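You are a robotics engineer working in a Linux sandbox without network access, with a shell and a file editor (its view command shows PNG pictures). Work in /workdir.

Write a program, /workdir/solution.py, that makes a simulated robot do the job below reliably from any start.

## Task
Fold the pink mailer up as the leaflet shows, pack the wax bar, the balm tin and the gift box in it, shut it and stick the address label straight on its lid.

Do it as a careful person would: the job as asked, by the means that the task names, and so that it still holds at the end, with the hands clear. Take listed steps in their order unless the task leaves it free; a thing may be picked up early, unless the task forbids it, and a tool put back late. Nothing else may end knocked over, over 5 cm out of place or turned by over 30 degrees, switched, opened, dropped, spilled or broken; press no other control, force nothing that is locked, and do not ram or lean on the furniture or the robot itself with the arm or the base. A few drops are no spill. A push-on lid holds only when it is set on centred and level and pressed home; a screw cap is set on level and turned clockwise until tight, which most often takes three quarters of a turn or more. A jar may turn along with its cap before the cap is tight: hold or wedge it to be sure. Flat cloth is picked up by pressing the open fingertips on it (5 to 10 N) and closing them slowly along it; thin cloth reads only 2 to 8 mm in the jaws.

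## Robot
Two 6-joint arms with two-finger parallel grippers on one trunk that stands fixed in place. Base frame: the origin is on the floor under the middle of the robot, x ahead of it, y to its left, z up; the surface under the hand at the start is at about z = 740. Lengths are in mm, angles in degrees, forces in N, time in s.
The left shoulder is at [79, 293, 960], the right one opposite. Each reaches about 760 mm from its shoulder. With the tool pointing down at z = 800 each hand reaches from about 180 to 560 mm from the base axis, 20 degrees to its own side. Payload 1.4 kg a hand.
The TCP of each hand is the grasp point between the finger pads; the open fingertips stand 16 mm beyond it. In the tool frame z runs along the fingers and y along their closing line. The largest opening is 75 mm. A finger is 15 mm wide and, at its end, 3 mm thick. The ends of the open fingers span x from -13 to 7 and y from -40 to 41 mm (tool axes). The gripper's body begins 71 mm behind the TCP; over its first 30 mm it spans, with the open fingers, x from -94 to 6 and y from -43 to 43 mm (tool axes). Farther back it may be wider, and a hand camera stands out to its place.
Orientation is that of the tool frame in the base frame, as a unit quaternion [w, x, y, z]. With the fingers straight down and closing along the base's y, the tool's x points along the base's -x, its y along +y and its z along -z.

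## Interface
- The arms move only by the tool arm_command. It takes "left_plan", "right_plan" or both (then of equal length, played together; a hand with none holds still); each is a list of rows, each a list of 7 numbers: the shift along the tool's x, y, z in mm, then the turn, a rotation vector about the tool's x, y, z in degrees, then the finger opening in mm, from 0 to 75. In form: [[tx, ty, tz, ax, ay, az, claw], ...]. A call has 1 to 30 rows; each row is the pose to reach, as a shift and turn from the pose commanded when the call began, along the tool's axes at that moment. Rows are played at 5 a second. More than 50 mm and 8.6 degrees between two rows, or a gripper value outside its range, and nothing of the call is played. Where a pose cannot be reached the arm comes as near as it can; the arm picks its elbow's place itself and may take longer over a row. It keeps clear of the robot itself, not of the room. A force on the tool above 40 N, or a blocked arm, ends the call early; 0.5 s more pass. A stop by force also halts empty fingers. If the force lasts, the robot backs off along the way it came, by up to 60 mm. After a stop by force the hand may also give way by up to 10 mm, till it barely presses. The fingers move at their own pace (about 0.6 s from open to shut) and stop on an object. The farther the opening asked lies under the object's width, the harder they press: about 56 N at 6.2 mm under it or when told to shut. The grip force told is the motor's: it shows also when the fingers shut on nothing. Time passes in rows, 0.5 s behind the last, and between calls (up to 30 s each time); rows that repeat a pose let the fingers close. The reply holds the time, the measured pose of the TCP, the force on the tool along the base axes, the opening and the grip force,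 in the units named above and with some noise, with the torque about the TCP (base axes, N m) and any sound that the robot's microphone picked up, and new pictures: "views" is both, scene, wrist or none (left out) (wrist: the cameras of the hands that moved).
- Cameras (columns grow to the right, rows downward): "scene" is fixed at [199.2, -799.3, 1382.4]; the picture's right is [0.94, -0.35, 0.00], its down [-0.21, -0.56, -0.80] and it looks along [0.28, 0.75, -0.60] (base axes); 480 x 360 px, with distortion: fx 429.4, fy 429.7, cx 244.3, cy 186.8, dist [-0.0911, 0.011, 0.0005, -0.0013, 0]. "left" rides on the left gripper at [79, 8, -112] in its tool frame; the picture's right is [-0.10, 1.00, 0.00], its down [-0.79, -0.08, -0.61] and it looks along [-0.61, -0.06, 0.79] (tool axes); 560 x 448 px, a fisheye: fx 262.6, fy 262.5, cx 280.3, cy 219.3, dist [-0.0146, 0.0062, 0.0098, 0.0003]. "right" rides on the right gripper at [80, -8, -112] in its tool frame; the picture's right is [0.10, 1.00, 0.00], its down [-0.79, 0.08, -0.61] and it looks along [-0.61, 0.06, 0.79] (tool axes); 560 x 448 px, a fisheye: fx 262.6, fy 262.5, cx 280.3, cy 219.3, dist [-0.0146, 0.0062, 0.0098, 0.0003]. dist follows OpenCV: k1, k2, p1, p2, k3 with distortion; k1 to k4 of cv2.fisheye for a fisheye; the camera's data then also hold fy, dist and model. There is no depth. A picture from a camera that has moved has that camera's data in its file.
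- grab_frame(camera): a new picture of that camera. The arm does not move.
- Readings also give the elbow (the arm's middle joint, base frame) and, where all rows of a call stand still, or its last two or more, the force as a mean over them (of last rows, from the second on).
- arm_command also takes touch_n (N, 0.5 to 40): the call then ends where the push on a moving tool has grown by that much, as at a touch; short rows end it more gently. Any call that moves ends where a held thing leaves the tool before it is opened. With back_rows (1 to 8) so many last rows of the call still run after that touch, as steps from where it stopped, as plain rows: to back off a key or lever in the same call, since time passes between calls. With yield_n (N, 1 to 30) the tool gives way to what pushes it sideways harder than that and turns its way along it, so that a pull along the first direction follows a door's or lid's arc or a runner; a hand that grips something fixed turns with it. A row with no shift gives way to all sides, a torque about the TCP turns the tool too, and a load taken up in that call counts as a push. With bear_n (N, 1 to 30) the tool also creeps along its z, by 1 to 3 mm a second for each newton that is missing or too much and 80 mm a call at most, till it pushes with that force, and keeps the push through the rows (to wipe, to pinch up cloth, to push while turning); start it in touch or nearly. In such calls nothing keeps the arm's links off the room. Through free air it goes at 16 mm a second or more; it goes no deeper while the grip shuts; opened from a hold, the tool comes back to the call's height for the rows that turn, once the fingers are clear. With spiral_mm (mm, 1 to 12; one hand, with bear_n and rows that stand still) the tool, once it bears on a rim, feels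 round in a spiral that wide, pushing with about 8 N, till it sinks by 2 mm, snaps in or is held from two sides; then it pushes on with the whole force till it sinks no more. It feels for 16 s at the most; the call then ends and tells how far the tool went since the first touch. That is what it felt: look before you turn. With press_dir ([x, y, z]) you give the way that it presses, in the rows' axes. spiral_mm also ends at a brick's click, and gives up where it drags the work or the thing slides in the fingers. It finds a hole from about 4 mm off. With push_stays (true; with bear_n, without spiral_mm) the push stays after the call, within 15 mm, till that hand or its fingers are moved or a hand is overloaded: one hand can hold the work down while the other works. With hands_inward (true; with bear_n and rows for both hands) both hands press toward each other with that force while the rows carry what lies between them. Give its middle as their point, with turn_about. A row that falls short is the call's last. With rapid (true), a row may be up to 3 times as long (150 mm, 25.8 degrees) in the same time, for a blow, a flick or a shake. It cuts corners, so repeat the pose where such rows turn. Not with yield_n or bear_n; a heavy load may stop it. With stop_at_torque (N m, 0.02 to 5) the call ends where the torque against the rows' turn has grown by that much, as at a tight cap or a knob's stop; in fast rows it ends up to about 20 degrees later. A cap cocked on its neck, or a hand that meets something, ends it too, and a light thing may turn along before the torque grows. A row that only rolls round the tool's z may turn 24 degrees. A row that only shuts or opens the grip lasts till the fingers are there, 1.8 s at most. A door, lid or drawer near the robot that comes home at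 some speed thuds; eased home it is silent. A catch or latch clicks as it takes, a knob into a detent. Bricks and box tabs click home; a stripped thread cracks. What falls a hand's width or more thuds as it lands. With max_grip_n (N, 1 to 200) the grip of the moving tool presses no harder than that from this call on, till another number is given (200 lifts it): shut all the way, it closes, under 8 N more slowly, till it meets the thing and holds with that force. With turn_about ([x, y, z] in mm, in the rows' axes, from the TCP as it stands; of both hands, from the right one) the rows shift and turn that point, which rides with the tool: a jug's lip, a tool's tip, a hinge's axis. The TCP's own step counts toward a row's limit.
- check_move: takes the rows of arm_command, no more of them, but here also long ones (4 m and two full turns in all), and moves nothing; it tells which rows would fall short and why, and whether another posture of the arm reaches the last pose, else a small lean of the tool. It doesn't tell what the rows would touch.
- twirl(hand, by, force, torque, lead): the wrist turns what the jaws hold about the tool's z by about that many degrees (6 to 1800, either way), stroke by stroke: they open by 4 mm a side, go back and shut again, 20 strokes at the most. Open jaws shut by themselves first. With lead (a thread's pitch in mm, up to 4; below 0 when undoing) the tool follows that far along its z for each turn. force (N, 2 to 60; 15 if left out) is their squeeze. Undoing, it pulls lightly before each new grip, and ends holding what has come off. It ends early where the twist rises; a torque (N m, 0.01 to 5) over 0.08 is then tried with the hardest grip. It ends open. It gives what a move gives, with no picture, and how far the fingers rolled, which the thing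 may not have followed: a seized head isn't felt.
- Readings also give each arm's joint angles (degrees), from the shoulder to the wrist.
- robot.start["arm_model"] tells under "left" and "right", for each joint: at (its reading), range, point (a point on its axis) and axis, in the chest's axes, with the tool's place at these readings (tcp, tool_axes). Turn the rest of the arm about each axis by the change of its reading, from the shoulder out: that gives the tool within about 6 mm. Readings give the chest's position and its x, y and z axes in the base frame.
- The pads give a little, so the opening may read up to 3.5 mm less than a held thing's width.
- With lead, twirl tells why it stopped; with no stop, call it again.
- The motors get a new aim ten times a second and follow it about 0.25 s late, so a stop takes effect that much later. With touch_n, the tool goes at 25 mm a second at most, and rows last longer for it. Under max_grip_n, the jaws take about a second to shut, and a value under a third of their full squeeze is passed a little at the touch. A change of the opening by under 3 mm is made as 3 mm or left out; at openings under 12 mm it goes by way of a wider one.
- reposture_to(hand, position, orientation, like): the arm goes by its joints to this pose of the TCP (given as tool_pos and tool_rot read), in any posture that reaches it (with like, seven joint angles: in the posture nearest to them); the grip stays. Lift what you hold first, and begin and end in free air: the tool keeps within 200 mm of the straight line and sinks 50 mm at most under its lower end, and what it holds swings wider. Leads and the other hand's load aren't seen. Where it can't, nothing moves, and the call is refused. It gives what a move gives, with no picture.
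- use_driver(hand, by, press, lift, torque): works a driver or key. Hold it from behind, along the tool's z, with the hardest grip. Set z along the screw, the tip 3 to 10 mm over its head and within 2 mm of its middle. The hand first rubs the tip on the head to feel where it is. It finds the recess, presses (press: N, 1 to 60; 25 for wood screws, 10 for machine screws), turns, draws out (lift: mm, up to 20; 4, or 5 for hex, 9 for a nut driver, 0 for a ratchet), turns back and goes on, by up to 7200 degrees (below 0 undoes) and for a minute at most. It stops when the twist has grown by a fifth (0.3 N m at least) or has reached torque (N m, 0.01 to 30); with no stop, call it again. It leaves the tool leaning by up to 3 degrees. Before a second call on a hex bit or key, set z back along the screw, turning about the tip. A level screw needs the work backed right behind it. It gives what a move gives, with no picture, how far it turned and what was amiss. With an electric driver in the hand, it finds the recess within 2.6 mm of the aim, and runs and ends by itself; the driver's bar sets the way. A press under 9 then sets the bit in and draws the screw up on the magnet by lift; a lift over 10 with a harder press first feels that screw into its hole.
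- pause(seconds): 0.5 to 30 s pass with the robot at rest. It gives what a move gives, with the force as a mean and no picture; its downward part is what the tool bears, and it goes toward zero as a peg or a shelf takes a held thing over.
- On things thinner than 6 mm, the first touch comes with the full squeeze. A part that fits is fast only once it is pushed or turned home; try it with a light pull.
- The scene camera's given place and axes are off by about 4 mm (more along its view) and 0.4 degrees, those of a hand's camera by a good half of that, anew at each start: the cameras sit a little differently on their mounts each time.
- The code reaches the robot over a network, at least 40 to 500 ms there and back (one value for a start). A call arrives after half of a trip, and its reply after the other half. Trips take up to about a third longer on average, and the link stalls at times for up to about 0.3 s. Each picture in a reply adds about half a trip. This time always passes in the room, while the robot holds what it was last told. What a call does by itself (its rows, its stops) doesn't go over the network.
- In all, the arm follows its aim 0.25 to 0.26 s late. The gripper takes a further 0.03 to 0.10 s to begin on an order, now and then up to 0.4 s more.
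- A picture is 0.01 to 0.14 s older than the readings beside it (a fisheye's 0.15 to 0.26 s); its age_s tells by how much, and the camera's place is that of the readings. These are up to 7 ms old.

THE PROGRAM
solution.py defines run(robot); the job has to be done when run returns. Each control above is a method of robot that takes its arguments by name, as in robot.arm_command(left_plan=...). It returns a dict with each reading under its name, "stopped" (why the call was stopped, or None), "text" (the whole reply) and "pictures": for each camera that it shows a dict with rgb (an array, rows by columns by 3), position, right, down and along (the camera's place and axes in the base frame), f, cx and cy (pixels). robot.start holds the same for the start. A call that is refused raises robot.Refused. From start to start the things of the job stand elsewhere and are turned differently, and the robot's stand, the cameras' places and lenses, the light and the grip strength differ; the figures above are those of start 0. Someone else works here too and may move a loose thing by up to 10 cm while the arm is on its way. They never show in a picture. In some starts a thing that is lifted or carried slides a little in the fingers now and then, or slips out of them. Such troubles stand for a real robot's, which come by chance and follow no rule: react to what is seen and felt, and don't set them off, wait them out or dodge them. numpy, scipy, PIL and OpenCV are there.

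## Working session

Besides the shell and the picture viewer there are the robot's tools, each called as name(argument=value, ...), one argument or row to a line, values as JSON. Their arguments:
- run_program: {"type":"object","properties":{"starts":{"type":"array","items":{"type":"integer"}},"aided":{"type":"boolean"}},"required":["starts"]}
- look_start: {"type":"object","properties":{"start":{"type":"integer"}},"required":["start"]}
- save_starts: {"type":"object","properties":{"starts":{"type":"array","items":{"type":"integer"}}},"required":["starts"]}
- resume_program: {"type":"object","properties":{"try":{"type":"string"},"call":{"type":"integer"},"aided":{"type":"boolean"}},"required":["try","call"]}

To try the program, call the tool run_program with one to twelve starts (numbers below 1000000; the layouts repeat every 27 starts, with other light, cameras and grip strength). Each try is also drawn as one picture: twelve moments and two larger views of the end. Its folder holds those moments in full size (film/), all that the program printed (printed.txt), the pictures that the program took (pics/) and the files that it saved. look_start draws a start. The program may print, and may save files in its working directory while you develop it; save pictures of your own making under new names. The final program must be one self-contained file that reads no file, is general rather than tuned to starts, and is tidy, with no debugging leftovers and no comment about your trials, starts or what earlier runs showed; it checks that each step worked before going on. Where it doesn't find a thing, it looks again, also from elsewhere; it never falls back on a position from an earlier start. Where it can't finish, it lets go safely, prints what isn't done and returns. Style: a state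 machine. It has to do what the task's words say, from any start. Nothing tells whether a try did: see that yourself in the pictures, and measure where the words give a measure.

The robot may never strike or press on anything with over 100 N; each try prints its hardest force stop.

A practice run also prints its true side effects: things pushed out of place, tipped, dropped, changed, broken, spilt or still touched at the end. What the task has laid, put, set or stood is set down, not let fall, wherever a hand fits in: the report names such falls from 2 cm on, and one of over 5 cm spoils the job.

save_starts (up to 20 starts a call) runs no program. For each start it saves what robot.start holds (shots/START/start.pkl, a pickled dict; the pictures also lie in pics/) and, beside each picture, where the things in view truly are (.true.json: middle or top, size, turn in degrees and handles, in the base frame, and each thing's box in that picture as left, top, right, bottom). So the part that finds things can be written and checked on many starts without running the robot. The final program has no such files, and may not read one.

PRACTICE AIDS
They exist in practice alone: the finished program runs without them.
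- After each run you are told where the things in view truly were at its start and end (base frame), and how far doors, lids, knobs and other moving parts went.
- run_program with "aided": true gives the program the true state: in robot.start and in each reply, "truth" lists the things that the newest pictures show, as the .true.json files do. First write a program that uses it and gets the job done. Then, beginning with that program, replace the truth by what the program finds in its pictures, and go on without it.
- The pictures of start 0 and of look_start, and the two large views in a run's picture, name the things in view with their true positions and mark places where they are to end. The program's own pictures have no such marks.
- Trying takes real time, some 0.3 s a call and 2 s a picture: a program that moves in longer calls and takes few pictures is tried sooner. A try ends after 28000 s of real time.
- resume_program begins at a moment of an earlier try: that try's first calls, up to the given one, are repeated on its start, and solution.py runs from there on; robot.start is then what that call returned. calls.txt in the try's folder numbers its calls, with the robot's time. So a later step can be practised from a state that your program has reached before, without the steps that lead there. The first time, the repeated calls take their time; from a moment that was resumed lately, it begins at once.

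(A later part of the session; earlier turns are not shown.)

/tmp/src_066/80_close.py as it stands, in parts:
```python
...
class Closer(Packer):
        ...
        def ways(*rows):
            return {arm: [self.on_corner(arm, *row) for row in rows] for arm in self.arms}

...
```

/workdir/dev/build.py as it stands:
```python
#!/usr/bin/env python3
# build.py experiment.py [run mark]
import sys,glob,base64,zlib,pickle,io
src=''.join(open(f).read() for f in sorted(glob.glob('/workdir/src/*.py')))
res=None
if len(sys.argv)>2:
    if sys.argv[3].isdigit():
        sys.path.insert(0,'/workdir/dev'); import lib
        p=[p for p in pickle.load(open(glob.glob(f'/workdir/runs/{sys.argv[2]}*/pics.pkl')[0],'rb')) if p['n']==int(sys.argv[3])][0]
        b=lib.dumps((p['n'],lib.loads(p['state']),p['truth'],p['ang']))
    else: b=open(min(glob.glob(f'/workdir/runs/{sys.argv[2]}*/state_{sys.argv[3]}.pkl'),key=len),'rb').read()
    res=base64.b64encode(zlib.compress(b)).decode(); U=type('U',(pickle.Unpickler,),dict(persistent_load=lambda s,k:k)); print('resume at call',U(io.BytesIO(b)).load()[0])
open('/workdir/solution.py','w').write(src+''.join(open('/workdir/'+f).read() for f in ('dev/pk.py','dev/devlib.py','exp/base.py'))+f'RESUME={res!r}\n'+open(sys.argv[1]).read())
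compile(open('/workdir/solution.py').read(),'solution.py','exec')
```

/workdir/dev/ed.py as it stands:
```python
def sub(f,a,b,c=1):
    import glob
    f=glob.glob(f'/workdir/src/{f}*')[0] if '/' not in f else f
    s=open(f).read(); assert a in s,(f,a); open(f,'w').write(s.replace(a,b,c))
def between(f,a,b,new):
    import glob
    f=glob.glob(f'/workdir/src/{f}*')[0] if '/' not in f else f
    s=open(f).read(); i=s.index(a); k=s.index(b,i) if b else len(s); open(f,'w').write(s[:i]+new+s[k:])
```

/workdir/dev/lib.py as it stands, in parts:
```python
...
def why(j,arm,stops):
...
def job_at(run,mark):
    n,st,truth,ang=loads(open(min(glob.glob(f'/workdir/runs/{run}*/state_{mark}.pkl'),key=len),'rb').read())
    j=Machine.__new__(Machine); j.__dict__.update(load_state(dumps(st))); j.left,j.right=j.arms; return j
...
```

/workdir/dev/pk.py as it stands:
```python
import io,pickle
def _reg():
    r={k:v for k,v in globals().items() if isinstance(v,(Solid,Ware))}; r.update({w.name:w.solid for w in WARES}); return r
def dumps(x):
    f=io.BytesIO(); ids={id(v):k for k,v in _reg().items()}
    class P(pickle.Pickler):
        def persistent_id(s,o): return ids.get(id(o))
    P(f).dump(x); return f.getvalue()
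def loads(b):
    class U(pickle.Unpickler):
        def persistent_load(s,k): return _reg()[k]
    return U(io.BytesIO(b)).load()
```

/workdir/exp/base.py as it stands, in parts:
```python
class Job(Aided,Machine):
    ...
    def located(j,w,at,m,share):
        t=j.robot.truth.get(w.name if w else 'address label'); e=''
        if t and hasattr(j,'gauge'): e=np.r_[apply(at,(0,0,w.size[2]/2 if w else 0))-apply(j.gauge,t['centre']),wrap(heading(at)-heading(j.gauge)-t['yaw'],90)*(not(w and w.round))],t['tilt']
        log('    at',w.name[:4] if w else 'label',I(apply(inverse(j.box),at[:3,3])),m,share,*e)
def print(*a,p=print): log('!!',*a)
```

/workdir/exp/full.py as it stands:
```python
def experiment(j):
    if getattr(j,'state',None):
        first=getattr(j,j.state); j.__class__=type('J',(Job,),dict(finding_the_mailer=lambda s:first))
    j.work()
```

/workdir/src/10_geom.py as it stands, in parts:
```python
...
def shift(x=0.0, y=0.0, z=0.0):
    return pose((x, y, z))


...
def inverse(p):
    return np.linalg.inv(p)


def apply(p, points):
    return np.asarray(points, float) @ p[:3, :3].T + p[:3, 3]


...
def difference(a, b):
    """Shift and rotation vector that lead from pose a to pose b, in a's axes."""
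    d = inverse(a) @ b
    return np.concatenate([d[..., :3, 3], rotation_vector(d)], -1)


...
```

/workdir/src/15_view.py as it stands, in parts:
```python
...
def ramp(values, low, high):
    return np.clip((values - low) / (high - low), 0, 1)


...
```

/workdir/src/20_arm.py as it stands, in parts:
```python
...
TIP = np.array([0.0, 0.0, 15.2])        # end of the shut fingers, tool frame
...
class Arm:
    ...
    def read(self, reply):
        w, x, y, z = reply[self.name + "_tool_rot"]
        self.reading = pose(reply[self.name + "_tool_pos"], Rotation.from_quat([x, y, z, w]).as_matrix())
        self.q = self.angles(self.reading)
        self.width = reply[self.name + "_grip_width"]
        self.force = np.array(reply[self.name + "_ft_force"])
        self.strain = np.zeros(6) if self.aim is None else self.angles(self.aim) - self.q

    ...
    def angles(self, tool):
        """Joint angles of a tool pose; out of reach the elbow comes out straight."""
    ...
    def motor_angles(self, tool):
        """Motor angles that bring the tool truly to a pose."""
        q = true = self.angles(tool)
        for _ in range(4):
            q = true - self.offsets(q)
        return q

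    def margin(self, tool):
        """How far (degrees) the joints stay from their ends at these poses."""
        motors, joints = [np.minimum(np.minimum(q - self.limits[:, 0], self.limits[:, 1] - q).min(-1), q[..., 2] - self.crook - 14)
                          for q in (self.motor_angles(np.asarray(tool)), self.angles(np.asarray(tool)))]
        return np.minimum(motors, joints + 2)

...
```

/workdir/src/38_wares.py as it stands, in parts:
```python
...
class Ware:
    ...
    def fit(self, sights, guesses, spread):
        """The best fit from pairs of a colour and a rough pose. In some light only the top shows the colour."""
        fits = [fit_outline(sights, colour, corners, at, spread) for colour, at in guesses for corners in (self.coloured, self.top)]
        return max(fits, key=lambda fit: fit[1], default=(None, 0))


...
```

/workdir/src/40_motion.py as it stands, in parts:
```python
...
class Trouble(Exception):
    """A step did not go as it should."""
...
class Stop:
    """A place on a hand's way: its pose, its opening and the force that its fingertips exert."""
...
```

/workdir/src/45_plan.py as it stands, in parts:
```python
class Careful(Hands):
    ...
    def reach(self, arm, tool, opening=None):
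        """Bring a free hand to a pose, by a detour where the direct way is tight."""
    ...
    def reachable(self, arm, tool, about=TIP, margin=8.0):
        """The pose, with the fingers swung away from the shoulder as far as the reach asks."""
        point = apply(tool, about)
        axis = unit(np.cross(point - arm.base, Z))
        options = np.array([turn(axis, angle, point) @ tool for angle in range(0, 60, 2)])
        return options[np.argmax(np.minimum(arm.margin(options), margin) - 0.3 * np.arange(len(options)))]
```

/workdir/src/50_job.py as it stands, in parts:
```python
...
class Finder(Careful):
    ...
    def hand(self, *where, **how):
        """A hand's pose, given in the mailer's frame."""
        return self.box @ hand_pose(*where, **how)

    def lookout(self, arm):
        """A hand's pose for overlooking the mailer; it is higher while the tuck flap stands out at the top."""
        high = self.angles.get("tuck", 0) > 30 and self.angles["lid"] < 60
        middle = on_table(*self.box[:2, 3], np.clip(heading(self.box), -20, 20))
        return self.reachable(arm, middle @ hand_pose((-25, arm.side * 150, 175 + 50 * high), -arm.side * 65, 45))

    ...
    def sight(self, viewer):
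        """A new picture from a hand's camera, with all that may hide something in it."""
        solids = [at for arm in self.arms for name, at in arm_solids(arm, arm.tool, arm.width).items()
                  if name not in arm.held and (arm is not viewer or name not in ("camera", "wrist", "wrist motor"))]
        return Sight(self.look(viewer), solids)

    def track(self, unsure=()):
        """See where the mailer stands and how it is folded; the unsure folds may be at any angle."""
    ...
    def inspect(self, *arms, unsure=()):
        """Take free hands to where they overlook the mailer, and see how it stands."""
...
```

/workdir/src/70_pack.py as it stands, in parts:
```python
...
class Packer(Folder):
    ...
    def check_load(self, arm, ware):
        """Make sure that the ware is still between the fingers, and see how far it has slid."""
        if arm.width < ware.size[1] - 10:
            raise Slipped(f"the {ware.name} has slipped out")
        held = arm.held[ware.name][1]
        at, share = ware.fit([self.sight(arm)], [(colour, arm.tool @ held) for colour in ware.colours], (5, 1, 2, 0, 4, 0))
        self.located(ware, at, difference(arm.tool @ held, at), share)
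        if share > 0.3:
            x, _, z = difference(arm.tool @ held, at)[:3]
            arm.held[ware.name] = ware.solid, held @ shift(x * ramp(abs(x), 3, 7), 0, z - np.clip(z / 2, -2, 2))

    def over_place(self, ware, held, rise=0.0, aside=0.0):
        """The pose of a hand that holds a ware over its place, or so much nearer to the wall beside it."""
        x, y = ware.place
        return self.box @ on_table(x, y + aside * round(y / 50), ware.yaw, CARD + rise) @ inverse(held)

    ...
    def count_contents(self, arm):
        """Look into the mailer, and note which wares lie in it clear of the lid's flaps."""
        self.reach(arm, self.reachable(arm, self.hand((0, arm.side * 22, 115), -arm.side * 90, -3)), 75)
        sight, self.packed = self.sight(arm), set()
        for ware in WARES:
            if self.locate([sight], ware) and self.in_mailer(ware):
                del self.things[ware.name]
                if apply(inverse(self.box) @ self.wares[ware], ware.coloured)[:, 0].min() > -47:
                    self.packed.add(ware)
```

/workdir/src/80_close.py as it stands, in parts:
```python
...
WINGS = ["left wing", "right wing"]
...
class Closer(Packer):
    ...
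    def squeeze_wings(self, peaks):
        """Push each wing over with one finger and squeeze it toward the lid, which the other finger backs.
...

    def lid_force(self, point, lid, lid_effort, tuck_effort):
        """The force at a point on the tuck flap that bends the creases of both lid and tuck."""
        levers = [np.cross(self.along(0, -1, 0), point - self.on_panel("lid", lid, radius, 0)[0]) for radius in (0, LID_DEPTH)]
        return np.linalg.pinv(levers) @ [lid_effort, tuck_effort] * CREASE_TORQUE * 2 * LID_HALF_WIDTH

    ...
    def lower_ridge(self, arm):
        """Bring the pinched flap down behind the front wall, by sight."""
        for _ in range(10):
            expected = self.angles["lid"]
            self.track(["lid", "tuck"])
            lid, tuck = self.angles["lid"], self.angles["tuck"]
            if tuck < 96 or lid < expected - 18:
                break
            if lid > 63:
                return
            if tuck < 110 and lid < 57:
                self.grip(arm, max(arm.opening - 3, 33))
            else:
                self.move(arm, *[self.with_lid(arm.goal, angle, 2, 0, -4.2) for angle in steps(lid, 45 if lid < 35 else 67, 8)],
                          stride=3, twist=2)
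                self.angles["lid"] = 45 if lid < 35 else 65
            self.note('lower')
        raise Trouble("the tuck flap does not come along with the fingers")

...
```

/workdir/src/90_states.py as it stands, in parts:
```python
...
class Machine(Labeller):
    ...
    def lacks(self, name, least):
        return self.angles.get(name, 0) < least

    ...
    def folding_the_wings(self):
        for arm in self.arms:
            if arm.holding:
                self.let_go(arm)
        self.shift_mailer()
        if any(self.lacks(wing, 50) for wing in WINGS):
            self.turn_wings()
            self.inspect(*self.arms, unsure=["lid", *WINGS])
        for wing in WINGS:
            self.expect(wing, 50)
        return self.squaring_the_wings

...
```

```bash
cd /workdir && cat > /tmp/e2.py <<'E'
exec(open('dev/ed.py').read())
between('70',"        held = arm.held[ware.name][1]\n","    def over_place",'''        held, sights = arm.held[ware.name][1], [self.sight(arm)]
        for colour in ware.colours:
            at, share = ware.fit(sights, [(colour, arm.tool @ held)], (5, 1, 2, 0, 4, 0))
            self.located(ware, at, difference(arm.tool @ held, at), share)
            if share > 0.35:
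                x, _, z = difference(arm.tool @ held, at)[:3]
                arm.held[ware.name] = ware.solid, held @ shift(x * ramp(abs(x), 3, 7), 0, z - np.clip(z / 2, -2, 2))
                return

''')
sub('70',".min() > -47:",".min() > -37:")
E
python3 /tmp/e2.py; python3 dev/wst.py 148 151 155 | cut -c1-170; cat dev/wst.py | head -30
```

```text
148_1002 8,-2 0,47 0,-48 | 2,2 -14,53 -11,-46 | 2,2 -14,53 -11,-46 | 88/88 89/86 | low 2
148_1012 10,-2 -1,48 2,-50 | 7,-1 -7,48 -2,-50 | 5,2 -9,52 -7,-49 | 82/80 89/86 ; 91/92 | low 2
148_1013 11,-2 3,48 2,-49 | 6,1 -1,50 -4,-47 | 6,1 -1,50 -4,-47 | 89/90 91/90 | low 2
148_1014 7,-1 1,48 2,-48 | 2,2 -5,51 -7,-47 | 2,2 -8,50 -10,-46 | 88/87 89/89 | low 2
148_1015 10,-2 1,49 2,-49 | 7,-1 -6,48 -2,-49 | 4,-1 -9,49 -2,-49 | 86/86 89/89 | low 2
148_1016 10,-3 2,49 0,-50 | 7,-1 -3,49 -3,-50 | 7,-1 -6,49 -6,-50 | 89/88 88/88 | low 2
148_1017 9,0 2,48 -1,-49 | 6,0 -7,49 -4,-49 | 6,0 -7,49 -7,-49 | 89/88 91/90 | low 2
148_1018 9,-4 2,46 3,-51 | 5,-3 -8,48 -5,-50 | 5,-3 -11,47 -5,-50 | 90/90 86/87 | low 2
148_1019 9,-2 -1,45 1,-50 | 6,-2 -7,47 -4,-50 | 6,-2 -10,47 -7,-50 | 88/89 90/89 | low 2
148_1020 8,0 0,47 -1,-48 | 5,1 -5,51 -6,-47 | 2,2 -7,53 -13,-46 | 83/82 90/87 ; 89/89 | low 5
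148_1021 5,0 0,47 0,-48 | 2,0 -6,50 -5,-48 | 2,0 -6,50 -8,-49 | 89/89 90/88 | low 2
148_1022 10,2 1,49 3,-47 | 7,2 -4,50 -2,-46 | 5,-1 -9,47 -2,-49 | 70/69 87/89 ; 91/90 | low 2
151_3025 9,-2 -1,46 0,-49 | 6,0 -7,48 -4,-49 | 6,0 -7,48 -7,-49 | 88/88 89/89 | low 2
151_3026 7,0 0,47 1,-48 | 2,3 -7,52 -6,-46 | -1,3 -10,52 -9,-46 | 90/90 90/88 | low 2
151_3028 12,1 0,48 1,-47 | 9,0 -9,50 -4,-47 | 9,0 -9,50 -4,-47 | 90/90 86/87 | low 2
151_3029 14,-1 1,48 1,-49 | 11,-1 -6,48 -2,-49 | 11,-1 -6,48 -2,-49 | 89/88 87/88 | low 2
151_3031 12,-2 3,46 4,-51 | 9,-3 -2,46 -2,-51 | 9,-3 -5,46 -5,-50 | 88/88 87/89 | low 2
151_3036 13,-3 2,47 5,-50 | 9,-2 -6,47 -4,-50 | 9,-2 -8,48 -7,-49 | 89/89 90/88 | low 2
151_3041 9,-3 -3,50 1,-50 | 6,-3 -8,47 -3,-52 | 3,-2 -11,47 -6,-51 | 88/88 87/88 | low 2
151_3043 6,-2 0,47 2,-48 | 4,0 -1,53 -1,-48 | 4,0 -4,53 -1,-48 | 88/89 88/88 | low 2
151_3044 8,-2 1,48 2,-49 | 4,0 -3,49 -1,-48 | 4,0 -6,49 -1,-48 | 90/90 88/89 | low 2
151_3045 14,-1 3,49 2,-48 | 11,-1 -8,49 -1,-48 | 8,0 -10,50 -4,-49 | 88/86 91/88 | low 2
155_3051 8,-3 1,45 1,-50 | 5,-1 -3,48 -3,-49 | 4,2 -2,51 -6,-47 | 81/80 90/86 ; 90/90 | low 2
155_3052 7,2 0,49 -1,-47 | 2,0 -9,49 -3,-48 | 1,3 -9,49 -6,-47 | 87/87 91/89 | low 2
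155_3056 8,2 1,49 -1,-47 | 5,2 -4,50 -4,-48 | 5,2 -7,50 -4,-48 | 89/89 87/88 | low 2
155_3060 8,1 0,47 1,-48 | 5,1 -3,50 -2,-48 | 5,1 -9,48 -2,-48 | 88/88 90/84 | low 5
155_3061 -11,-2 0,48 1,-49 | -14,0 -4,48 -3,-49 | -17,0 -10,49 -6,-49 | 88/89 87/88 | low 5
155_3063 11,-2 1,47 3,-51 | 7,-2 -8,48 -2,-50 | 4,-2 -13,50 -6,-49 | 84/83 89/86 ; 85/86 | low 2
155_3064 8,-2 1,48 3,-49 | 5,0 -2,49 -2,-48 | 3,-3 -6,49 -8,-51 | 85/85 80/80 ; 91/91 90/92 | low 2
155_3066 11,-2 1,48 0,-49 | 6,0 -7,49 -4,-49 | 6,0 -7,49 -4,-49 | 88/89 90/89 | low 2
155_3069 9,-3 3,48 0,-51 | 4,-2 -5,50 -5,-50 | 1,-1 -9,50 -8,-50 | 89/88 91/88 | low 2
155_3072 12,2 0,51 0,-46 | 9,2 -5,51 -4,-46 | 9,2 -5,51 -4,-46 | 88/88 91/89 | low 3
155_3073 8,-2 1,48 0,-48 | 3,-2 -6,46 -3,-51 | 2,1 -10,51 -7,-49 | 82/81 89/87 ; 90/90 | low 2
155_3076 11,-2 0,47 3,-49 | 8,0 -5,49 0,-49 | 8,0 -8,49 -3,-49 | 89/88 88/88 | low 2
import re,glob,sys
for f in sorted(g for a in sys.argv[1:] for g in glob.glob(f'/workdir/runs/{a}_*/log.txt')):
    L=open(f).read()
    if 'mark creasing_the_tuck' not in L: continue
    def wares(t):
        d={}
        for m in re.finditer(r'ware (\w+) +\((-?\d+),(-?\d+)',t): d[m[1]]=m[2]+','+m[3]
        return ' '.join(d.get(k,'?') for k in('wax','balm','gift'))
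    a,b,c=[L.index('mark '+k) for k in('folding_the_wings','squaring_the_wings','creasing_the_tuck')]
    s=L[b:c]; w=[' '.join(re.findall(r'[LR]W=(\S+)',l)) for l in s.splitlines() if 'seen' in l and 'W=' in l]
    print(f[14:27].replace('start',''),wares(L[:a]),'|',wares(L[:b]),'|',wares(L[:c]),'|',' ; '.join(w),'| low',L.count('] lower '))
```

```bash
cd /workdir && awk '/mark tucking_the_flap_in/{f=1} f' runs/155_start3060*/log.txt | head -32 | cut -c1-230; echo; awk '/mark tucking_the_flap_in/{f=1} f' runs/155_start3066*/log.txt | head -16 | cut -c1-230; cat src/40_motion.py | grep -n "def " 
```

```text
== mark tucking_the_flap_in 469 t 1126.2
[475] seen (426,54,-1) [ 1.5 -0.2 -0.1] sh0.94 
[477] ('steer', [0.0, 0.0, 0.0]) lid=-5 | l (-20,152,227) (0,0,2) F(0,-1,-1) w75 r (55,-9,205) (0,1,2) F(4,1,0) w65
[478] ('steer', [0.0, -0.1, -0.2])  | r (54,-10,199) (-1,0,4) F(3,1,1) w65
[479] ('steer', [0.3, 0.2, -1.3]) lid=2 tuck=87 | r (43,-8,176) (1,2,-3) F(0,1,3) w68
[480] ('steer', [0.3, -0.3, -1.5]) tuck=98 | r (35,-11,165) (0,-1,-1) F(-4,-1,1) w62
[481] ('steer', [0.5, -0.2, -2.1]) tuck=108 | r (31,-11,156) (4,-1,0) F(-4,-1,2) w49
[483] seen (426,51,-1) [ 1.  -2.8 -0.1] sh0.97 tuck=109/108 RW=90/84
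[484] ('steer', [0.7, -0.0, -2.4]) lid=6 tuck=114 | r (29,-9,152) (7,-1,5) F(-2,-2,3) w44
[485] ('steer', [0.5, 0.3, -3.3]) [424.0, 54.0, 741.0] -1.0 0 lid=15 tuck=126 | r (20,-8,136) (2,-1,-3) F(-1,-2,4) w45
[487] seen (423,54,-1) [-1.4 -0.3  0.2] sh0.99 lid=16/15 tuck=121/126
[488] lower back=91.1 lid=27 tuck=134 | r (8,-12,118) (17,-2,6) F(2,0,4) w45
[490] seen (423,55,-1) [-1.4  1.3  0.1] sh0.98 lid=28/27 tuck=131/134
[491] lower [421.0, 53.0, 741.0] -2.0 0  | r (7,-15,111) (27,-3,19) F(4,0,3) w46
[493] seen (421,55,-1) [-0.3  2.2  0.8] sh0.99 
[494] lower [422.0, 54.0, 741.0] -1.0 0 lid=44 RW=88 RT=94 RI=86 | r (1,-12,94) (23,-1,25) F(-3,-3,9) w46
[496] seen (423,56,-1) [-0.1  1.8  0.6] sh0.99 lid=46/44
[497] lower [445.0, 63.0, 757.0] -3.0 14 front=91.2 lid=53 | r (-3,-2,100) (15,10,60) F(-8,-3,20) w46
      ware wax  (2,-1,28) 14
      ware balm (-10,49,27) 14
      ware gift (-4,-50,26) 14
[499] seen (434,58,-1) [ 1.9 -4.9  1.7] sh0.90 lid=54/53 tuck=121/135
[500] lower [482.0, 82.0, 769.0] 0.0 30 front=85.8 lid=58 | r (1,13,89) (32,39,109) F(-8,-3,35) w46
      ware balm (-31,50,24) 30
      ware gift (-30,-50,24) 30
[502] seen (455,73,12) [-3.  -8.9 11. ] sh0.91 lid=64/58 tuck=108/133
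[505] home [485.0, 76.0, 741.0] 3.0 0 front=89.1 back=90.6 lid=82 tuck=96 | r (-81,-12,69) (-18,-11,-18) F(0,0,10) w73
      ware wax  (-17,0,12) 0
      ware balm (-29,52,13) 0
      ware gift (-29,-51,12) 0
[507] shut back=88.9 | r (-79,-12,68) (-17,-11,-19) F(-2,1,12) w73
[513] seen (487,76,4) [-0.5 -0.8  0.3] sh0.98 lid=84 tuck=91

== mark tucking_the_flap_in 466 t 1094.4
[472] seen (425,-6,1) [ 1.3 -0.3 -0. ] sh0.93 lid=-4/-5
[474] ('steer', [0.0, 0.0, 0.0]) [424.0, -6.0, 741.0] 1.0 0 lid=-5 | l (-24,151,226) (0,0,1) F(0,0,-1) w75 r (55,-8,204) (-1,1,1) F(3,1,1) w64
[475] ('steer', [0.1, -0.1, -0.1])  | r (56,-8,199) (-1,2,4) F(3,1,1) w64
[476] ('steer', [0.3, -0.1, -1.2]) lid=2 tuck=90 | r (41,-9,176) (-2,1,-4) F(-1,1,1) w67
[477] ('steer', [0.6, -0.4, -1.4]) tuck=97 | r (41,-11,169) (4,-1,3) F(-2,0,1) w61
[478] ('steer', [0.4, -0.2, -2.4]) lid=5 tuck=111 | r (28,-10,155) (-1,0,-2) F(-4,-1,2) w48
[480] seen (424,-6,1) [-0.3 -0.4  0. ] sh0.96 lid=6/5 tuck=112/111
[481] ('steer', [0.7, 0.0, -2.4]) tuck=118 | r (30,-10,152) (6,0,3) F(-2,0,2) w43
[482] ('steer', [0.5, 0.2, -3.1]) lid=13 tuck=120 | r (22,-9,142) (2,1,3) F(-1,0,4) w46
[484] seen (422,-3,1) [-1.2  1.8 -0.1] sh0.98 lid=15/14 tuck=120/121
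[485] lower back=91.0 lid=44 tuck=124 | r (-8,-13,111) (2,0,-1) F(0,-1,3) w46
[487] seen (422,-4,1) [-1.8  1.3 -0.2] sh0.98 lid=45/44
[488] lower lid=67 | r (-20,-12,83) (3,0,0) F(-1,-1,5) w46
[490] seen (423,-3,1) [-1.7  2.7  0.5] sh0.99 lid=68/67
[491] home [422.0, -7.0, 741.0] 0.0 0 lid=91 tuck=88 | r (-41,-14,78) (-1,-1,-3) F(-1,0,10) w72
23:    def __init__(self, tool, opening=None, push=(0, 0, 0), angles=None):
27:def between(first, last, part):
32:def eased(run):
46:    def __init__(self, robot):
53:    def call(self, control, **arguments):
60:    def look(self, arm):
67:    def set_aim(self, arm):
78:    def renew_aims(self, arms):
87:    def reposture(self, arm, tool):
91:    def drive(self, plans, openings=None, pushes=None, **options):
97:        def padded(run):
137:    def play(self, runs, **options):
143:    def together(self, ways, stride=20.0, twist=5.0, **options):
160:    def move(self, arm, *stops, **options):
163:    def swing(self, targets, openings=None):
177:    def press(self, arm, force):
182:    def insist(self, arms, direction, most, tolerance=2.0):
192:    def steer(self, ways, leeway=24.0, **options):
206:    def grip(self, arm, opening, **options):
```

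```bash
cd /workdir && cat > /tmp/t7.py <<'E'
exec(open('dev/lib.py').read())
j=job_at('155_start3060','tucking_the_flap_in'); print({k:round(v) for k,v in j.angles.items() if k in('lid','tuck','left wing','right wing')})
def together(ways,**k):
    for arm,stops in ways.items():
        stops=[s if isinstance(s,Stop) else Stop(s) for s in stops]
        print(arm.name,why(j,arm,stops))
        s=stops[-1]; arm.wanted,arm.opening=arm.motor_angles(s.tool),(arm.opening if s.opening is None else s.opening)
j.together=j.steer=together; j.note=j.call=lambda *a,**k:None
j.reach=lambda arm,t,w=None: together({arm:[Stop(t,w)]})
j.squeeze_wings({a:153 for a in j.arms})
E
python3 /tmp/t7.py; sed -n '/^class Tracker/,$p' src/37_track.py
```

```text
{'lid': -2, 'tuck': 71, 'left wing': 88, 'right wing': 80}
left [(5, 'joint', 5, 0)]
right []
left []
right [(8, 'camera', 'feeder', 0)]
left [(-4, 'finger -1', 'tuck', 3), (9, 'finger 1', 'tuck', 0)]
right [(-4, 'finger 1', 'tuck', 3), (9, 'finger -1', 'tuck', 0)]
left [(-4, 'joint', 5, 3), (0, 'finger -1', 'tuck', 0)]
right [(0, 'finger 1', 'tuck', 0), (8, 'camera', 'feeder', 2)]
class Tracker:
    """Fits the mailer's place and folds to pictures, beginning with what is expected."""

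    def __init__(self, sights, box, angles, locked):
        self.sights, self.box, self.angles = sights, box, dict(angles)
        self.expected = {name: angles.get(name, 0.0) for name in PANELS if name not in ("floor", *locked)}

    def overlap(self, box):
        return sum(sight.covered(stacked(box, self.angles)).sum() for sight in self.sights)

    def share(self):
        """The share of card in what should show card."""
        votes = np.hstack([sight.covered(stacked(self.box, self.angles)) for sight in self.sights])
        return votes[votes > 0].sum() / (np.abs(votes).sum() + 100)

    def slide(self, *sizes):
        moves = [shift(x) for x in (-1, 1)] + [shift(y=y) for y in (-1, 1)] + [turn(Z, a) for a in (-0.5, 0.5)]
        best = self.overlap(self.box)
        for size in sizes:
            for _ in range(8):
                options = [self.box @ np.linalg.matrix_power(move, size) for move in moves]
                scores = [self.overlap(box) for box in options]
                if max(scores) <= best:
                    break
                best, self.box = max(scores), options[np.argmax(scores)]

    def swing(self, name, options):
        def merit(angle):
            poses = stacked(self.box, {**self.angles, name: angle})
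            sunk = TABLE_Z - self.sights[0].rim(poses)[0][:, 2].min()
            return (sum(sight.score(poses) for sight in self.sights) - 100 * max(sunk - 4, 0)
                    - min(5 * abs(angle - self.expected[name]), 250))

        if name.endswith("outer") and self.angles.get(name.replace("outer", "inner"), 0) < 15:
            options = np.minimum(options, 50)       # unless it is rolled, a side wall springs back that far
        self.angles[name] = max(options, key=merit)

    def refine(self, reach):
        """Least squares on the edges; each camera may be a little off, too."""
        names, found = list(self.expected), []
        for sight in self.sights:
            which, pixels, normals, clarity, length = sight.edges(stacked(self.box, self.angles), reach)
            found.append((which, pixels, normals * (np.sqrt(length / 4) * ramp(clarity, 0.35, 0.8))[:, None]))

        def misses(x):
            self.box = on_table(*x[:3])
            self.angles.update(zip(names, x[3:]))
            poses, parts = stacked(self.box, self.angles), []
            for sight, six, (which, pixels, normals) in zip(self.sights, x[3 + len(names):].reshape(-1, 6), found):
                sight.view.pose = sight.view.reckoned @ nudge(six)
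                parts.append(((sight.view.project(sight.rim(poses)[0][which]) - pixels) * normals).sum(1))
            return np.hstack(parts) / (0.6 + 0.25 * reach)

        start = np.r_[self.box[:2, 3], heading(self.box), [self.angles.get(name, 0.0) for name in names],
                      np.ravel([difference(sight.view.reckoned, sight.view.pose) for sight in self.sights])]
        folds = [self.expected[name] if abs(angle - self.expected[name]) < 6 else angle for name, angle in zip(names, start[3:])]
        mean = np.r_[start[:3], folds, np.zeros(6 * len(self.sights))]
        spread = np.r_[10, 10, 4, [4 if abs(angle) > 3 else 0.5 for angle in folds],
                       np.ravel([np.repeat((1.0, 0.25), 3) * (3 if sight.view.arm.holding else 1) for sight in self.sights])]
        misses(settle(misses, start, mean, spread, 0.7, 2)[0])

    def fit(self, unsure):
        self.slide(*((24, 12, 6, 3) if self.share() < 0.85 else (6, 3)))
        for name in self.expected:
            if name in unsure:
                self.swing(name, resting_angles(name))
        self.slide(3)
        for reach in (8, 5):
            self.refine(reach)
        for name in self.expected:
            angle = self.angles[name]
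            if name in unsure:
                self.swing(name, np.r_[angle, resting_angles(name)])
            elif abs(angle) > 3:
                self.swing(name, angle + np.r_[0, -12:13:6])
        for reach in (5, 3, 2.5):
            self.refine(reach)
        return self
```

```bash
cd /workdir && cat > /tmp/t8.py <<'E'
exec(open('dev/lib.py').read())
J=[job_at(r,'creasing_the_tuck_flap') for r in ('155_start3060','155_start3066','155_start3051','148_start1002')]
print([j.box[:2,3] for j in J]); j=J[0]
print('lookout cam',(inverse(j.box)@j.lookout(j.left)@j.left.mount)[:3,3])
out=[]
for x in (-120,-90,-60,-30):
 for y in (0,40,80):
  for z in (140,170,200):
   for yaw in (-60,-30,0):
    for pitch in (15,30,45):
     t=j.hand((x,y,z),yaw,pitch); c=inverse(j.box)@t@j.left.mount
     m=min(k.left.margin(k.hand((x,y,z),yaw,pitch)) for k in J)
     if m<6: continue
     P=np.array([(6,85,80),(6,85,160),(6,-85,80),(6,-85,160)]); d=apply(inverse(c),P)
     ang=np.degrees(np.arctan2(d[:,:2],d[:,2:])); 
     r=P-c[:3,3]; sens=np.abs(r[:,0])/np.linalg.norm(r[:,:2],axis=1)/np.linalg.norm(r,axis=1)*262
     if np.abs(ang[:,0]).max()<50 and np.abs(ang[:,1]).max()<42 and abs(c[1,3])<45: out.append((round(sens.min(),2),(x,y,z,yaw,pitch),c[:3,3].round(),round(m),ang[:,1].round(),t))
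out.sort(key=lambda o:-o[0])
for o in out[:10]: print(*o[:5],why(j,j.left,[Stop(o[5],75)]))
E
python3 /tmp/t8.py
```

```text
[array([423.2,  54.5]), array([421.6,  -5. ]), array([426.6, -39.7]), array([427.6,  -8.3])]
lookout cam [-79.3 286.  209.3]
1.03 (-30, 0, 140, 0, 45) [-176.    8.  174.] 50 [-22.   1. -18.   5.] []
0.98 (-30, 0, 140, 0, 30) [-162.    8.  211.] 43 [-18.   3. -13.   7.] []
0.97 (-30, 0, 170, 0, 45) [-176.    8.  204.] 50 [-29.  -8. -25.  -4.] []
0.96 (-60, 0, 140, 0, 45) [-206.    8.  174.] 48 [-18.   2. -15.   5.] []
0.93 (-60, 0, 140, 0, 30) [-192.    8.  211.] 43 [-13.   6.  -9.   9.] []
0.93 (-30, 0, 140, 0, 15) [-139.    8.  243.] 24 [-13.   6.  -9.  10.] []
0.91 (-60, 0, 170, 0, 45) [-206.    8.  204.] 48 [-25.  -6. -21.  -3.] []
0.91 (-30, 0, 170, 0, 30) [-162.    8.  241.] 36 [-23.  -5. -19.  -1.] []
0.91 (-30, 0, 200, 0, 45) [-176.    8.  234.] 47 [-35. -17. -31. -13.] []
0.9 (-60, 0, 140, 0, 15) [-169.    8.  243.] 27 [-7. 10. -4. 14.] []
```

```bash
cd /workdir && cat > /tmp/e3.py <<'E'
exec(open('dev/ed.py').read())
sub('80',"""    def lid_force(self""",'''    def gauge_wings(self, arm):
        """Look at the wings from the front, where their angles show best."""
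        self.reach(arm, self.reachable(arm, self.hand((-50, 0, 150), 0, 40)), 75)
        self.track(WINGS)

    def lid_force(self''')
sub('80',"""            if lid > 63:
                return
""","""            if lid > 63:
                return
            if np.linalg.norm(apply(arm.goal, TIP) - apply(arm.tool, TIP)) > 20 + 8 * self.attempt:
                raise Trouble("something holds the lid up")
""")
sub('90',"""            self.inspect(*self.arms, unsure=["lid", *WINGS])
            if not any(self.lacks(wing, least)""","""            self.inspect(*self.arms, unsure=["lid", *WINGS])
            self.gauge_wings(self.left)
            if not any(self.lacks(wing, least)""")
E
python3 /tmp/e3.py; python3 dev/build.py exp/full.py | tail -2; python3 -c "
for l in (3060,3061,3064,2046,1020,3056,3073): print(l,l%27,4023+l%27)"
```

```text
3060 9 4032
3061 10 4033
3064 13 4036
2046 21 4044
1020 21 4044
3056 5 4028
3073 22 4045
```

run_program(
  starts=[3060,3061,2046,4023,4024,4025,4026,4027,4029,4030,4031,4034],
  aided=true,
)

```text
start 3060: the program ran to its end; ended at 1428 s after 579 calls; force stops 0; side effects: none; picture: runs/156_start3060/film.png
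truly, at the start (base frame, mm): pink mailer middle [339.0, 42.0, 741.0], turned -107.0 degrees; wax bar middle [400.0, 388.0, 753.0], turned -87.0 degrees; pink mailer inside top [342.0, 41.0, 743.0], turned -107.0 degrees; balm tin middle [313.0, 378.0, 753.0], turned -76.0 degrees; gift box middle [488.0, 397.0, 753.0], turned -80.0 degrees; address label middle [394.0, -275.0, 815.0], turned -64.0 degrees; pink mailer front wall middle [254.0, 68.0, 741.0], turned to 0.0 degrees (shut 90.0, open 0.0); order tray middle [400.0, 388.0, 744.0], turned -84.0 degrees; pink mailer right front ear middle [222.0, -43.0, 741.0], turned to -0.0 degrees (shut 90.0, open 0.0); pink mailer right outer wall middle [302.0, -78.0, 741.0], turned to -0.0 degrees (shut 90.0, open 0.0); pink mailer right wall top middle [292.0, -113.0, 741.0], turned to 0.0 degrees (shut 90.0, open 0.0); pink mailer left inner wall middle [395.0, 231.0, 741.0], turned to 0.0 degrees (shut 90.0, open 0.0); pink mailer back wall middle [424.0, 17.0, 741.0], turned to -0.0 degrees (shut 90.0, open 0.0); pink mailer left front ear middle [288.0, 178.0, 741.0], turned to -0.0 degrees (shut 90.0, open 0.0); pink mailer left wall top middle [385.0, 197.0, 741.0], turned to 0.0 degrees (shut 90.0, open 0.0); pink mailer right inner wall middle [282.0, -147.0, 741.0], turned to 0.0 degrees (shut 90.0, open 0.0)
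truly, at the end (base frame, mm): address label middle [433.0, 14.0, 806.0], turned -74.0 degrees; pink mailer left wall top middle [399.0, 122.0, 806.0], turned to 90.7 degrees (shut 90.0, open 0.0); pink mailer right wall top middle [446.0, -52.0, 807.0], turned to 89.7 degrees (shut 90.0, open 0.0); pink mailer left lid wing middle [402.0, 115.0, 780.0], turned to 89.1 degrees (shut 90.0, open 0.0); pink mailer left outer wall middle [398.0, 125.0, 774.0], turned to 89.6 degrees (shut 90.0, open 0.0); pink mailer right lid wing middle [445.0, -44.0, 780.0], turned to 89.1 degrees (shut 90.0, open 0.0); pink mailer right outer wall middle [447.0, -55.0, 774.0], turned to 89.6 degrees (shut 90.0, open 0.0); pink mailer left inner wall middle [400.0, 119.0, 774.0], turned to 88.7 degrees (shut 90.0, open 0.0); pink mailer right inner wall middle [445.0, -48.0, 775.0], turned to 89.7 degrees (shut 90.0, open 0.0); label feeder middle [428.0, -259.0, 777.0], turned -64.0 degrees; pink mailer lid middle [423.0, 35.0, 804.0], turned to 91.4 degrees (shut 90.0, open 0.0); pink mailer front wall middle [368.0, 20.0, 774.0], turned to 89.4 degrees (shut 90.0, open 0.0); order tray middle [400.0, 388.0, 744.0], turned -84.0 degrees; orange t-shirt middle [561.0, -469.0, 770.0], its own corners (two of the hem, then the upper outer ends) [[573.0, -501.0, 749.0], [579.0, -475.0, 741.0], [648.0, -411.0, 741.0], [462.0, -496.0, 742.0]], the middle of its top edge [545.0, -426.0, 742.0], 22% lying open; mailer leaflet middle [787.0, 33.0, 873.0], turned -100.0 degrees; black project board middle [495.0, 255.0, 519.0], turned -90.0 degrees
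truly, parts that move: pink mailer front wall turns from 90 (shut) to 0 (open) degrees: 0 at the start, 0 to 147 on the way, 89.4 at the end; pink mailer right front ear turns from 90 (shut) to 0 (open) degrees: -0 at the start, -27.9 to 142.2 on the way, 89.5 at the end; pink mailer right outer wall turns from 90 (shut) to 0 (open) degrees: -0 at the start, -0 to 95.1 on the way, 89.6 at the end; pink mailer right wall top turns from 90 (shut) to 0 (open) degrees: 0 at the start, 0 to 98.1 on the way, 89.7 at the end; pink mailer left inner wall turns from 90 (shut) to 0 (open) degrees: 0 at the start, -0.1 to 109.7 on the way, 88.7 at the end; pink mailer back wall turns from 90 (shut) to 0 (open) degrees: -0 at the start, -0.1 to 91.2 on the way, 91 at the end; pink mailer left front ear turns from 90 (shut) to 0 (open) degrees: -0 at the start, -27.9 to 148.4 on the way, 89.5 at the end; pink mailer left wall top turns from 90 (shut) to 0 (open) degrees: 0 at the start, 0 to 98 on the way, 90.7 at the end

start 3061: the program ran to its end; ended at 1378 s after 609 calls; force stops 1, the hardest at 43 N; side effects: none; picture: runs/156_start3061/film.png
truly, at the start (base frame, mm): pink mailer middle [384.0, -99.0, 741.0], turned -93.0 degrees; wax bar middle [452.0, 234.0, 753.0], turned -87.0 degrees; pink mailer inside top [388.0, -99.0, 743.0], turned -93.0 degrees; balm tin middle [364.0, 225.0, 753.0], turned -76.0 degrees; gift box middle [539.0, 242.0, 753.0], turned -80.0 degrees; address label middle [437.0, -414.0, 815.0], turned -97.0 degrees; pink mailer front wall middle [296.0, -94.0, 741.0], turned to 0.0 degrees (shut 90.0, open 0.0); pink mailer left front ear middle [303.0, 21.0, 741.0], turned to -0.0 degrees (shut 90.0,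 open 0.0); pink mailer right front ear middle [291.0, -209.0, 741.0], turned to -0.0 degrees (shut 90.0, open 0.0); pink mailer left outer wall middle [391.0, 27.0, 741.0], turned to -0.0 degrees (shut 90.0, open 0.0); pink mailer right outer wall middle [378.0, -225.0, 741.0], turned to -0.0 degrees (shut 90.0, open 0.0); pink mailer left inner wall middle [394.0, 98.0, 741.0], turned to 0.0 degrees (shut 90.0, open 0.0); pink mailer back wall middle [473.0, -104.0, 741.0], turned to -0.0 degrees (shut 90.0, open 0.0); pink mailer left wall top middle [393.0, 63.0, 741.0], turned to 0.0 degrees (shut 90.0, open 0.0); pink mailer right wall top middle [376.0, -260.0, 741.0], turned to 0.0 degrees (shut 90.0, open 0.0); pink mailer left back ear middle [478.0, 11.0, 741.0], turned to 0.0 degrees (shut 90.0, open 0.0)
truly, at the end (base frame, mm): address label middle [423.0, -32.0, 806.0], turned -92.0 degrees; pink mailer left wall top middle [424.0, 83.0, 807.0], turned to 89.4 degrees (shut 90.0, open 0.0); pink mailer right wall top middle [419.0, -97.0, 807.0], turned to 89.4 degrees (shut 90.0, open 0.0); pink mailer left lid wing middle [425.0, 76.0, 780.0], turned to 89.1 degrees (shut 90.0, open 0.0); pink mailer left outer wall middle [424.0, 87.0, 774.0], turned to 89.6 degrees (shut 90.0, open 0.0); pink mailer right outer wall middle [419.0, -100.0, 774.0], turned to 89.6 degrees (shut 90.0, open 0.0); pink mailer right lid wing middle [420.0, -89.0, 780.0], turned to 89.1 degrees (shut 90.0, open 0.0); pink mailer left inner wall middle [424.0, 80.0, 775.0], turned to 89.9 degrees (shut 90.0, open 0.0); pink mailer right inner wall middle [419.0, -93.0, 775.0], turned to 89.9 degrees (shut 90.0, open 0.0); pink mailer lid middle [422.0, -7.0, 804.0],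 turned to 91.3 degrees (shut 90.0, open 0.0); order tray middle [452.0, 234.0, 744.0], turned -84.0 degrees; pink mailer front wall middle [364.0, -5.0, 774.0], turned to 89.3 degrees (shut 90.0, open 0.0); label feeder middle [475.0, -418.0, 777.0], turned -97.0 degrees
truly, parts that move: pink mailer front wall turns from 90 (shut) to 0 (open) degrees: 0 at the start, 0 to 151.9 on the way, 89.3 at the end; pink mailer left front ear turns from 90 (shut) to 0 (open) degrees: -0 at the start, -46.6 to 151.7 on the way, 89.5 at the end; pink mailer right front ear turns from 90 (shut) to 0 (open) degrees: -0 at the start, -46.6 to 143.6 on the way, 89.5 at the end; pink mailer left outer wall turns from 90 (shut) to 0 (open) degrees: -0 at the start, -0 to 95.3 on the way, 89.6 at the end; pink mailer right outer wall turns from 90 (shut) to 0 (open) degrees: -0 at the start, -0 to 95 on the way, 89.6 at the end; pink mailer left inner wall turns from 90 (shut) to 0 (open) degrees: 0 at the start, 0 to 98.9 on the way, 89.9 at the end; pink mailer back wall turns from 90 (shut) to 0 (open) degrees: -0 at the start, -0.1 to 91.2 on the way, 91.1 at the end; pink mailer left wall top turns from 90 (shut) to 0 (open) degrees: 0 at the start, 0 to 98.8 on the way, 89.4 at the end

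start 2046: the program ran to its end; ended at 1254 s after 527 calls; force stops 0; side effects: none; picture: runs/156_start2046/film.png
truly, at the start (base frame, mm): pink mailer middle [406.0, -129.0, 741.0], turned -68.0 degrees; wax bar middle [484.0, 183.0, 753.0], turned -118.0 degrees; pink mailer inside top [410.0, -127.0, 743.0], turned -68.0 degrees; balm tin middle [405.0, 221.0, 753.0], turned -107.0 degrees; gift box middle [563.0, 145.0, 753.0], turned -111.0 degrees; address label middle [448.0, -442.0, 815.0], turned -113.0 degrees; pink mailer front wall middle [324.0, -162.0, 741.0], turned to 0.0 degrees (shut 90.0, open 0.0); pink mailer left front ear middle [281.0, -56.0, 741.0], turned to -0.0 degrees (shut 90.0, open 0.0); pink mailer left outer wall middle [358.0, -12.0, 741.0], turned to -0.0 degrees (shut 90.0, open 0.0); pink mailer left wall top middle [344.0, 21.0, 741.0], turned to 0.0 degrees (shut 90.0, open 0.0); pink mailer right front ear middle [369.0, -268.0, 741.0], turned to -0.0 degrees (shut 90.0, open 0.0); pink mailer left inner wall middle [331.0, 54.0, 741.0], turned to 0.0 degrees (shut 90.0, open 0.0); pink mailer back wall middle [488.0, -95.0, 741.0], turned to -0.0 degrees (shut 90.0, open 0.0); pink mailer right outer wall middle [454.0, -245.0, 741.0], turned to -0.0 degrees (shut 90.0, open 0.0); pink mailer left back ear middle [443.0, 11.0, 741.0], turned to 0.0 degrees (shut 90.0, open 0.0); pink mailer right wall top middle [468.0, -278.0, 741.0], turned to 0.0 degrees (shut 90.0, open 0.0)
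truly, at the end (base frame, mm): address label middle [415.0, -44.0, 806.0], turned -91.0 degrees; pink mailer left wall top middle [413.0, 69.0, 806.0], turned to 90.7 degrees (shut 90.0, open 0.0); pink mailer right wall top middle [412.0, -112.0, 807.0], turned to 88.5 degrees (shut 90.0, open 0.0); pink mailer left lid wing middle [414.0, 61.0, 780.0], turned to 89.1 degrees (shut 90.0, open 0.0); pink mailer left outer wall middle [413.0, 72.0, 774.0], turned to 89.6 degrees (shut 90.0, open 0.0); pink mailer right lid wing middle [413.0, -104.0, 780.0], turned to 89.1 degrees (shut 90.0, open 0.0); pink mailer right outer wall middle [412.0, -115.0, 774.0], turned to 89.6 degrees (shut 90.0, open 0.0); pink mailer left inner wall middle [413.0, 65.0, 774.0], turned to 88.7 degrees (shut 90.0, open 0.0); pink mailer right inner wall middle [412.0, -108.0, 775.0], turned to 90.8 degrees (shut 90.0, open 0.0); pink mailer lid middle [413.0, -21.0, 804.0], turned to 91.3 degrees (shut 90.0, open 0.0); order tray middle [484.0, 183.0, 744.0], turned -115.0 degrees; pink mailer front wall middle [356.0, -21.0, 774.0], turned to 89.3 degrees (shut 90.0, open 0.0); label feeder middle [483.0, -457.0, 777.0], turned -113.0 degrees; mailer leaflet middle [820.0, -158.0, 873.0], turned -78.0 degrees
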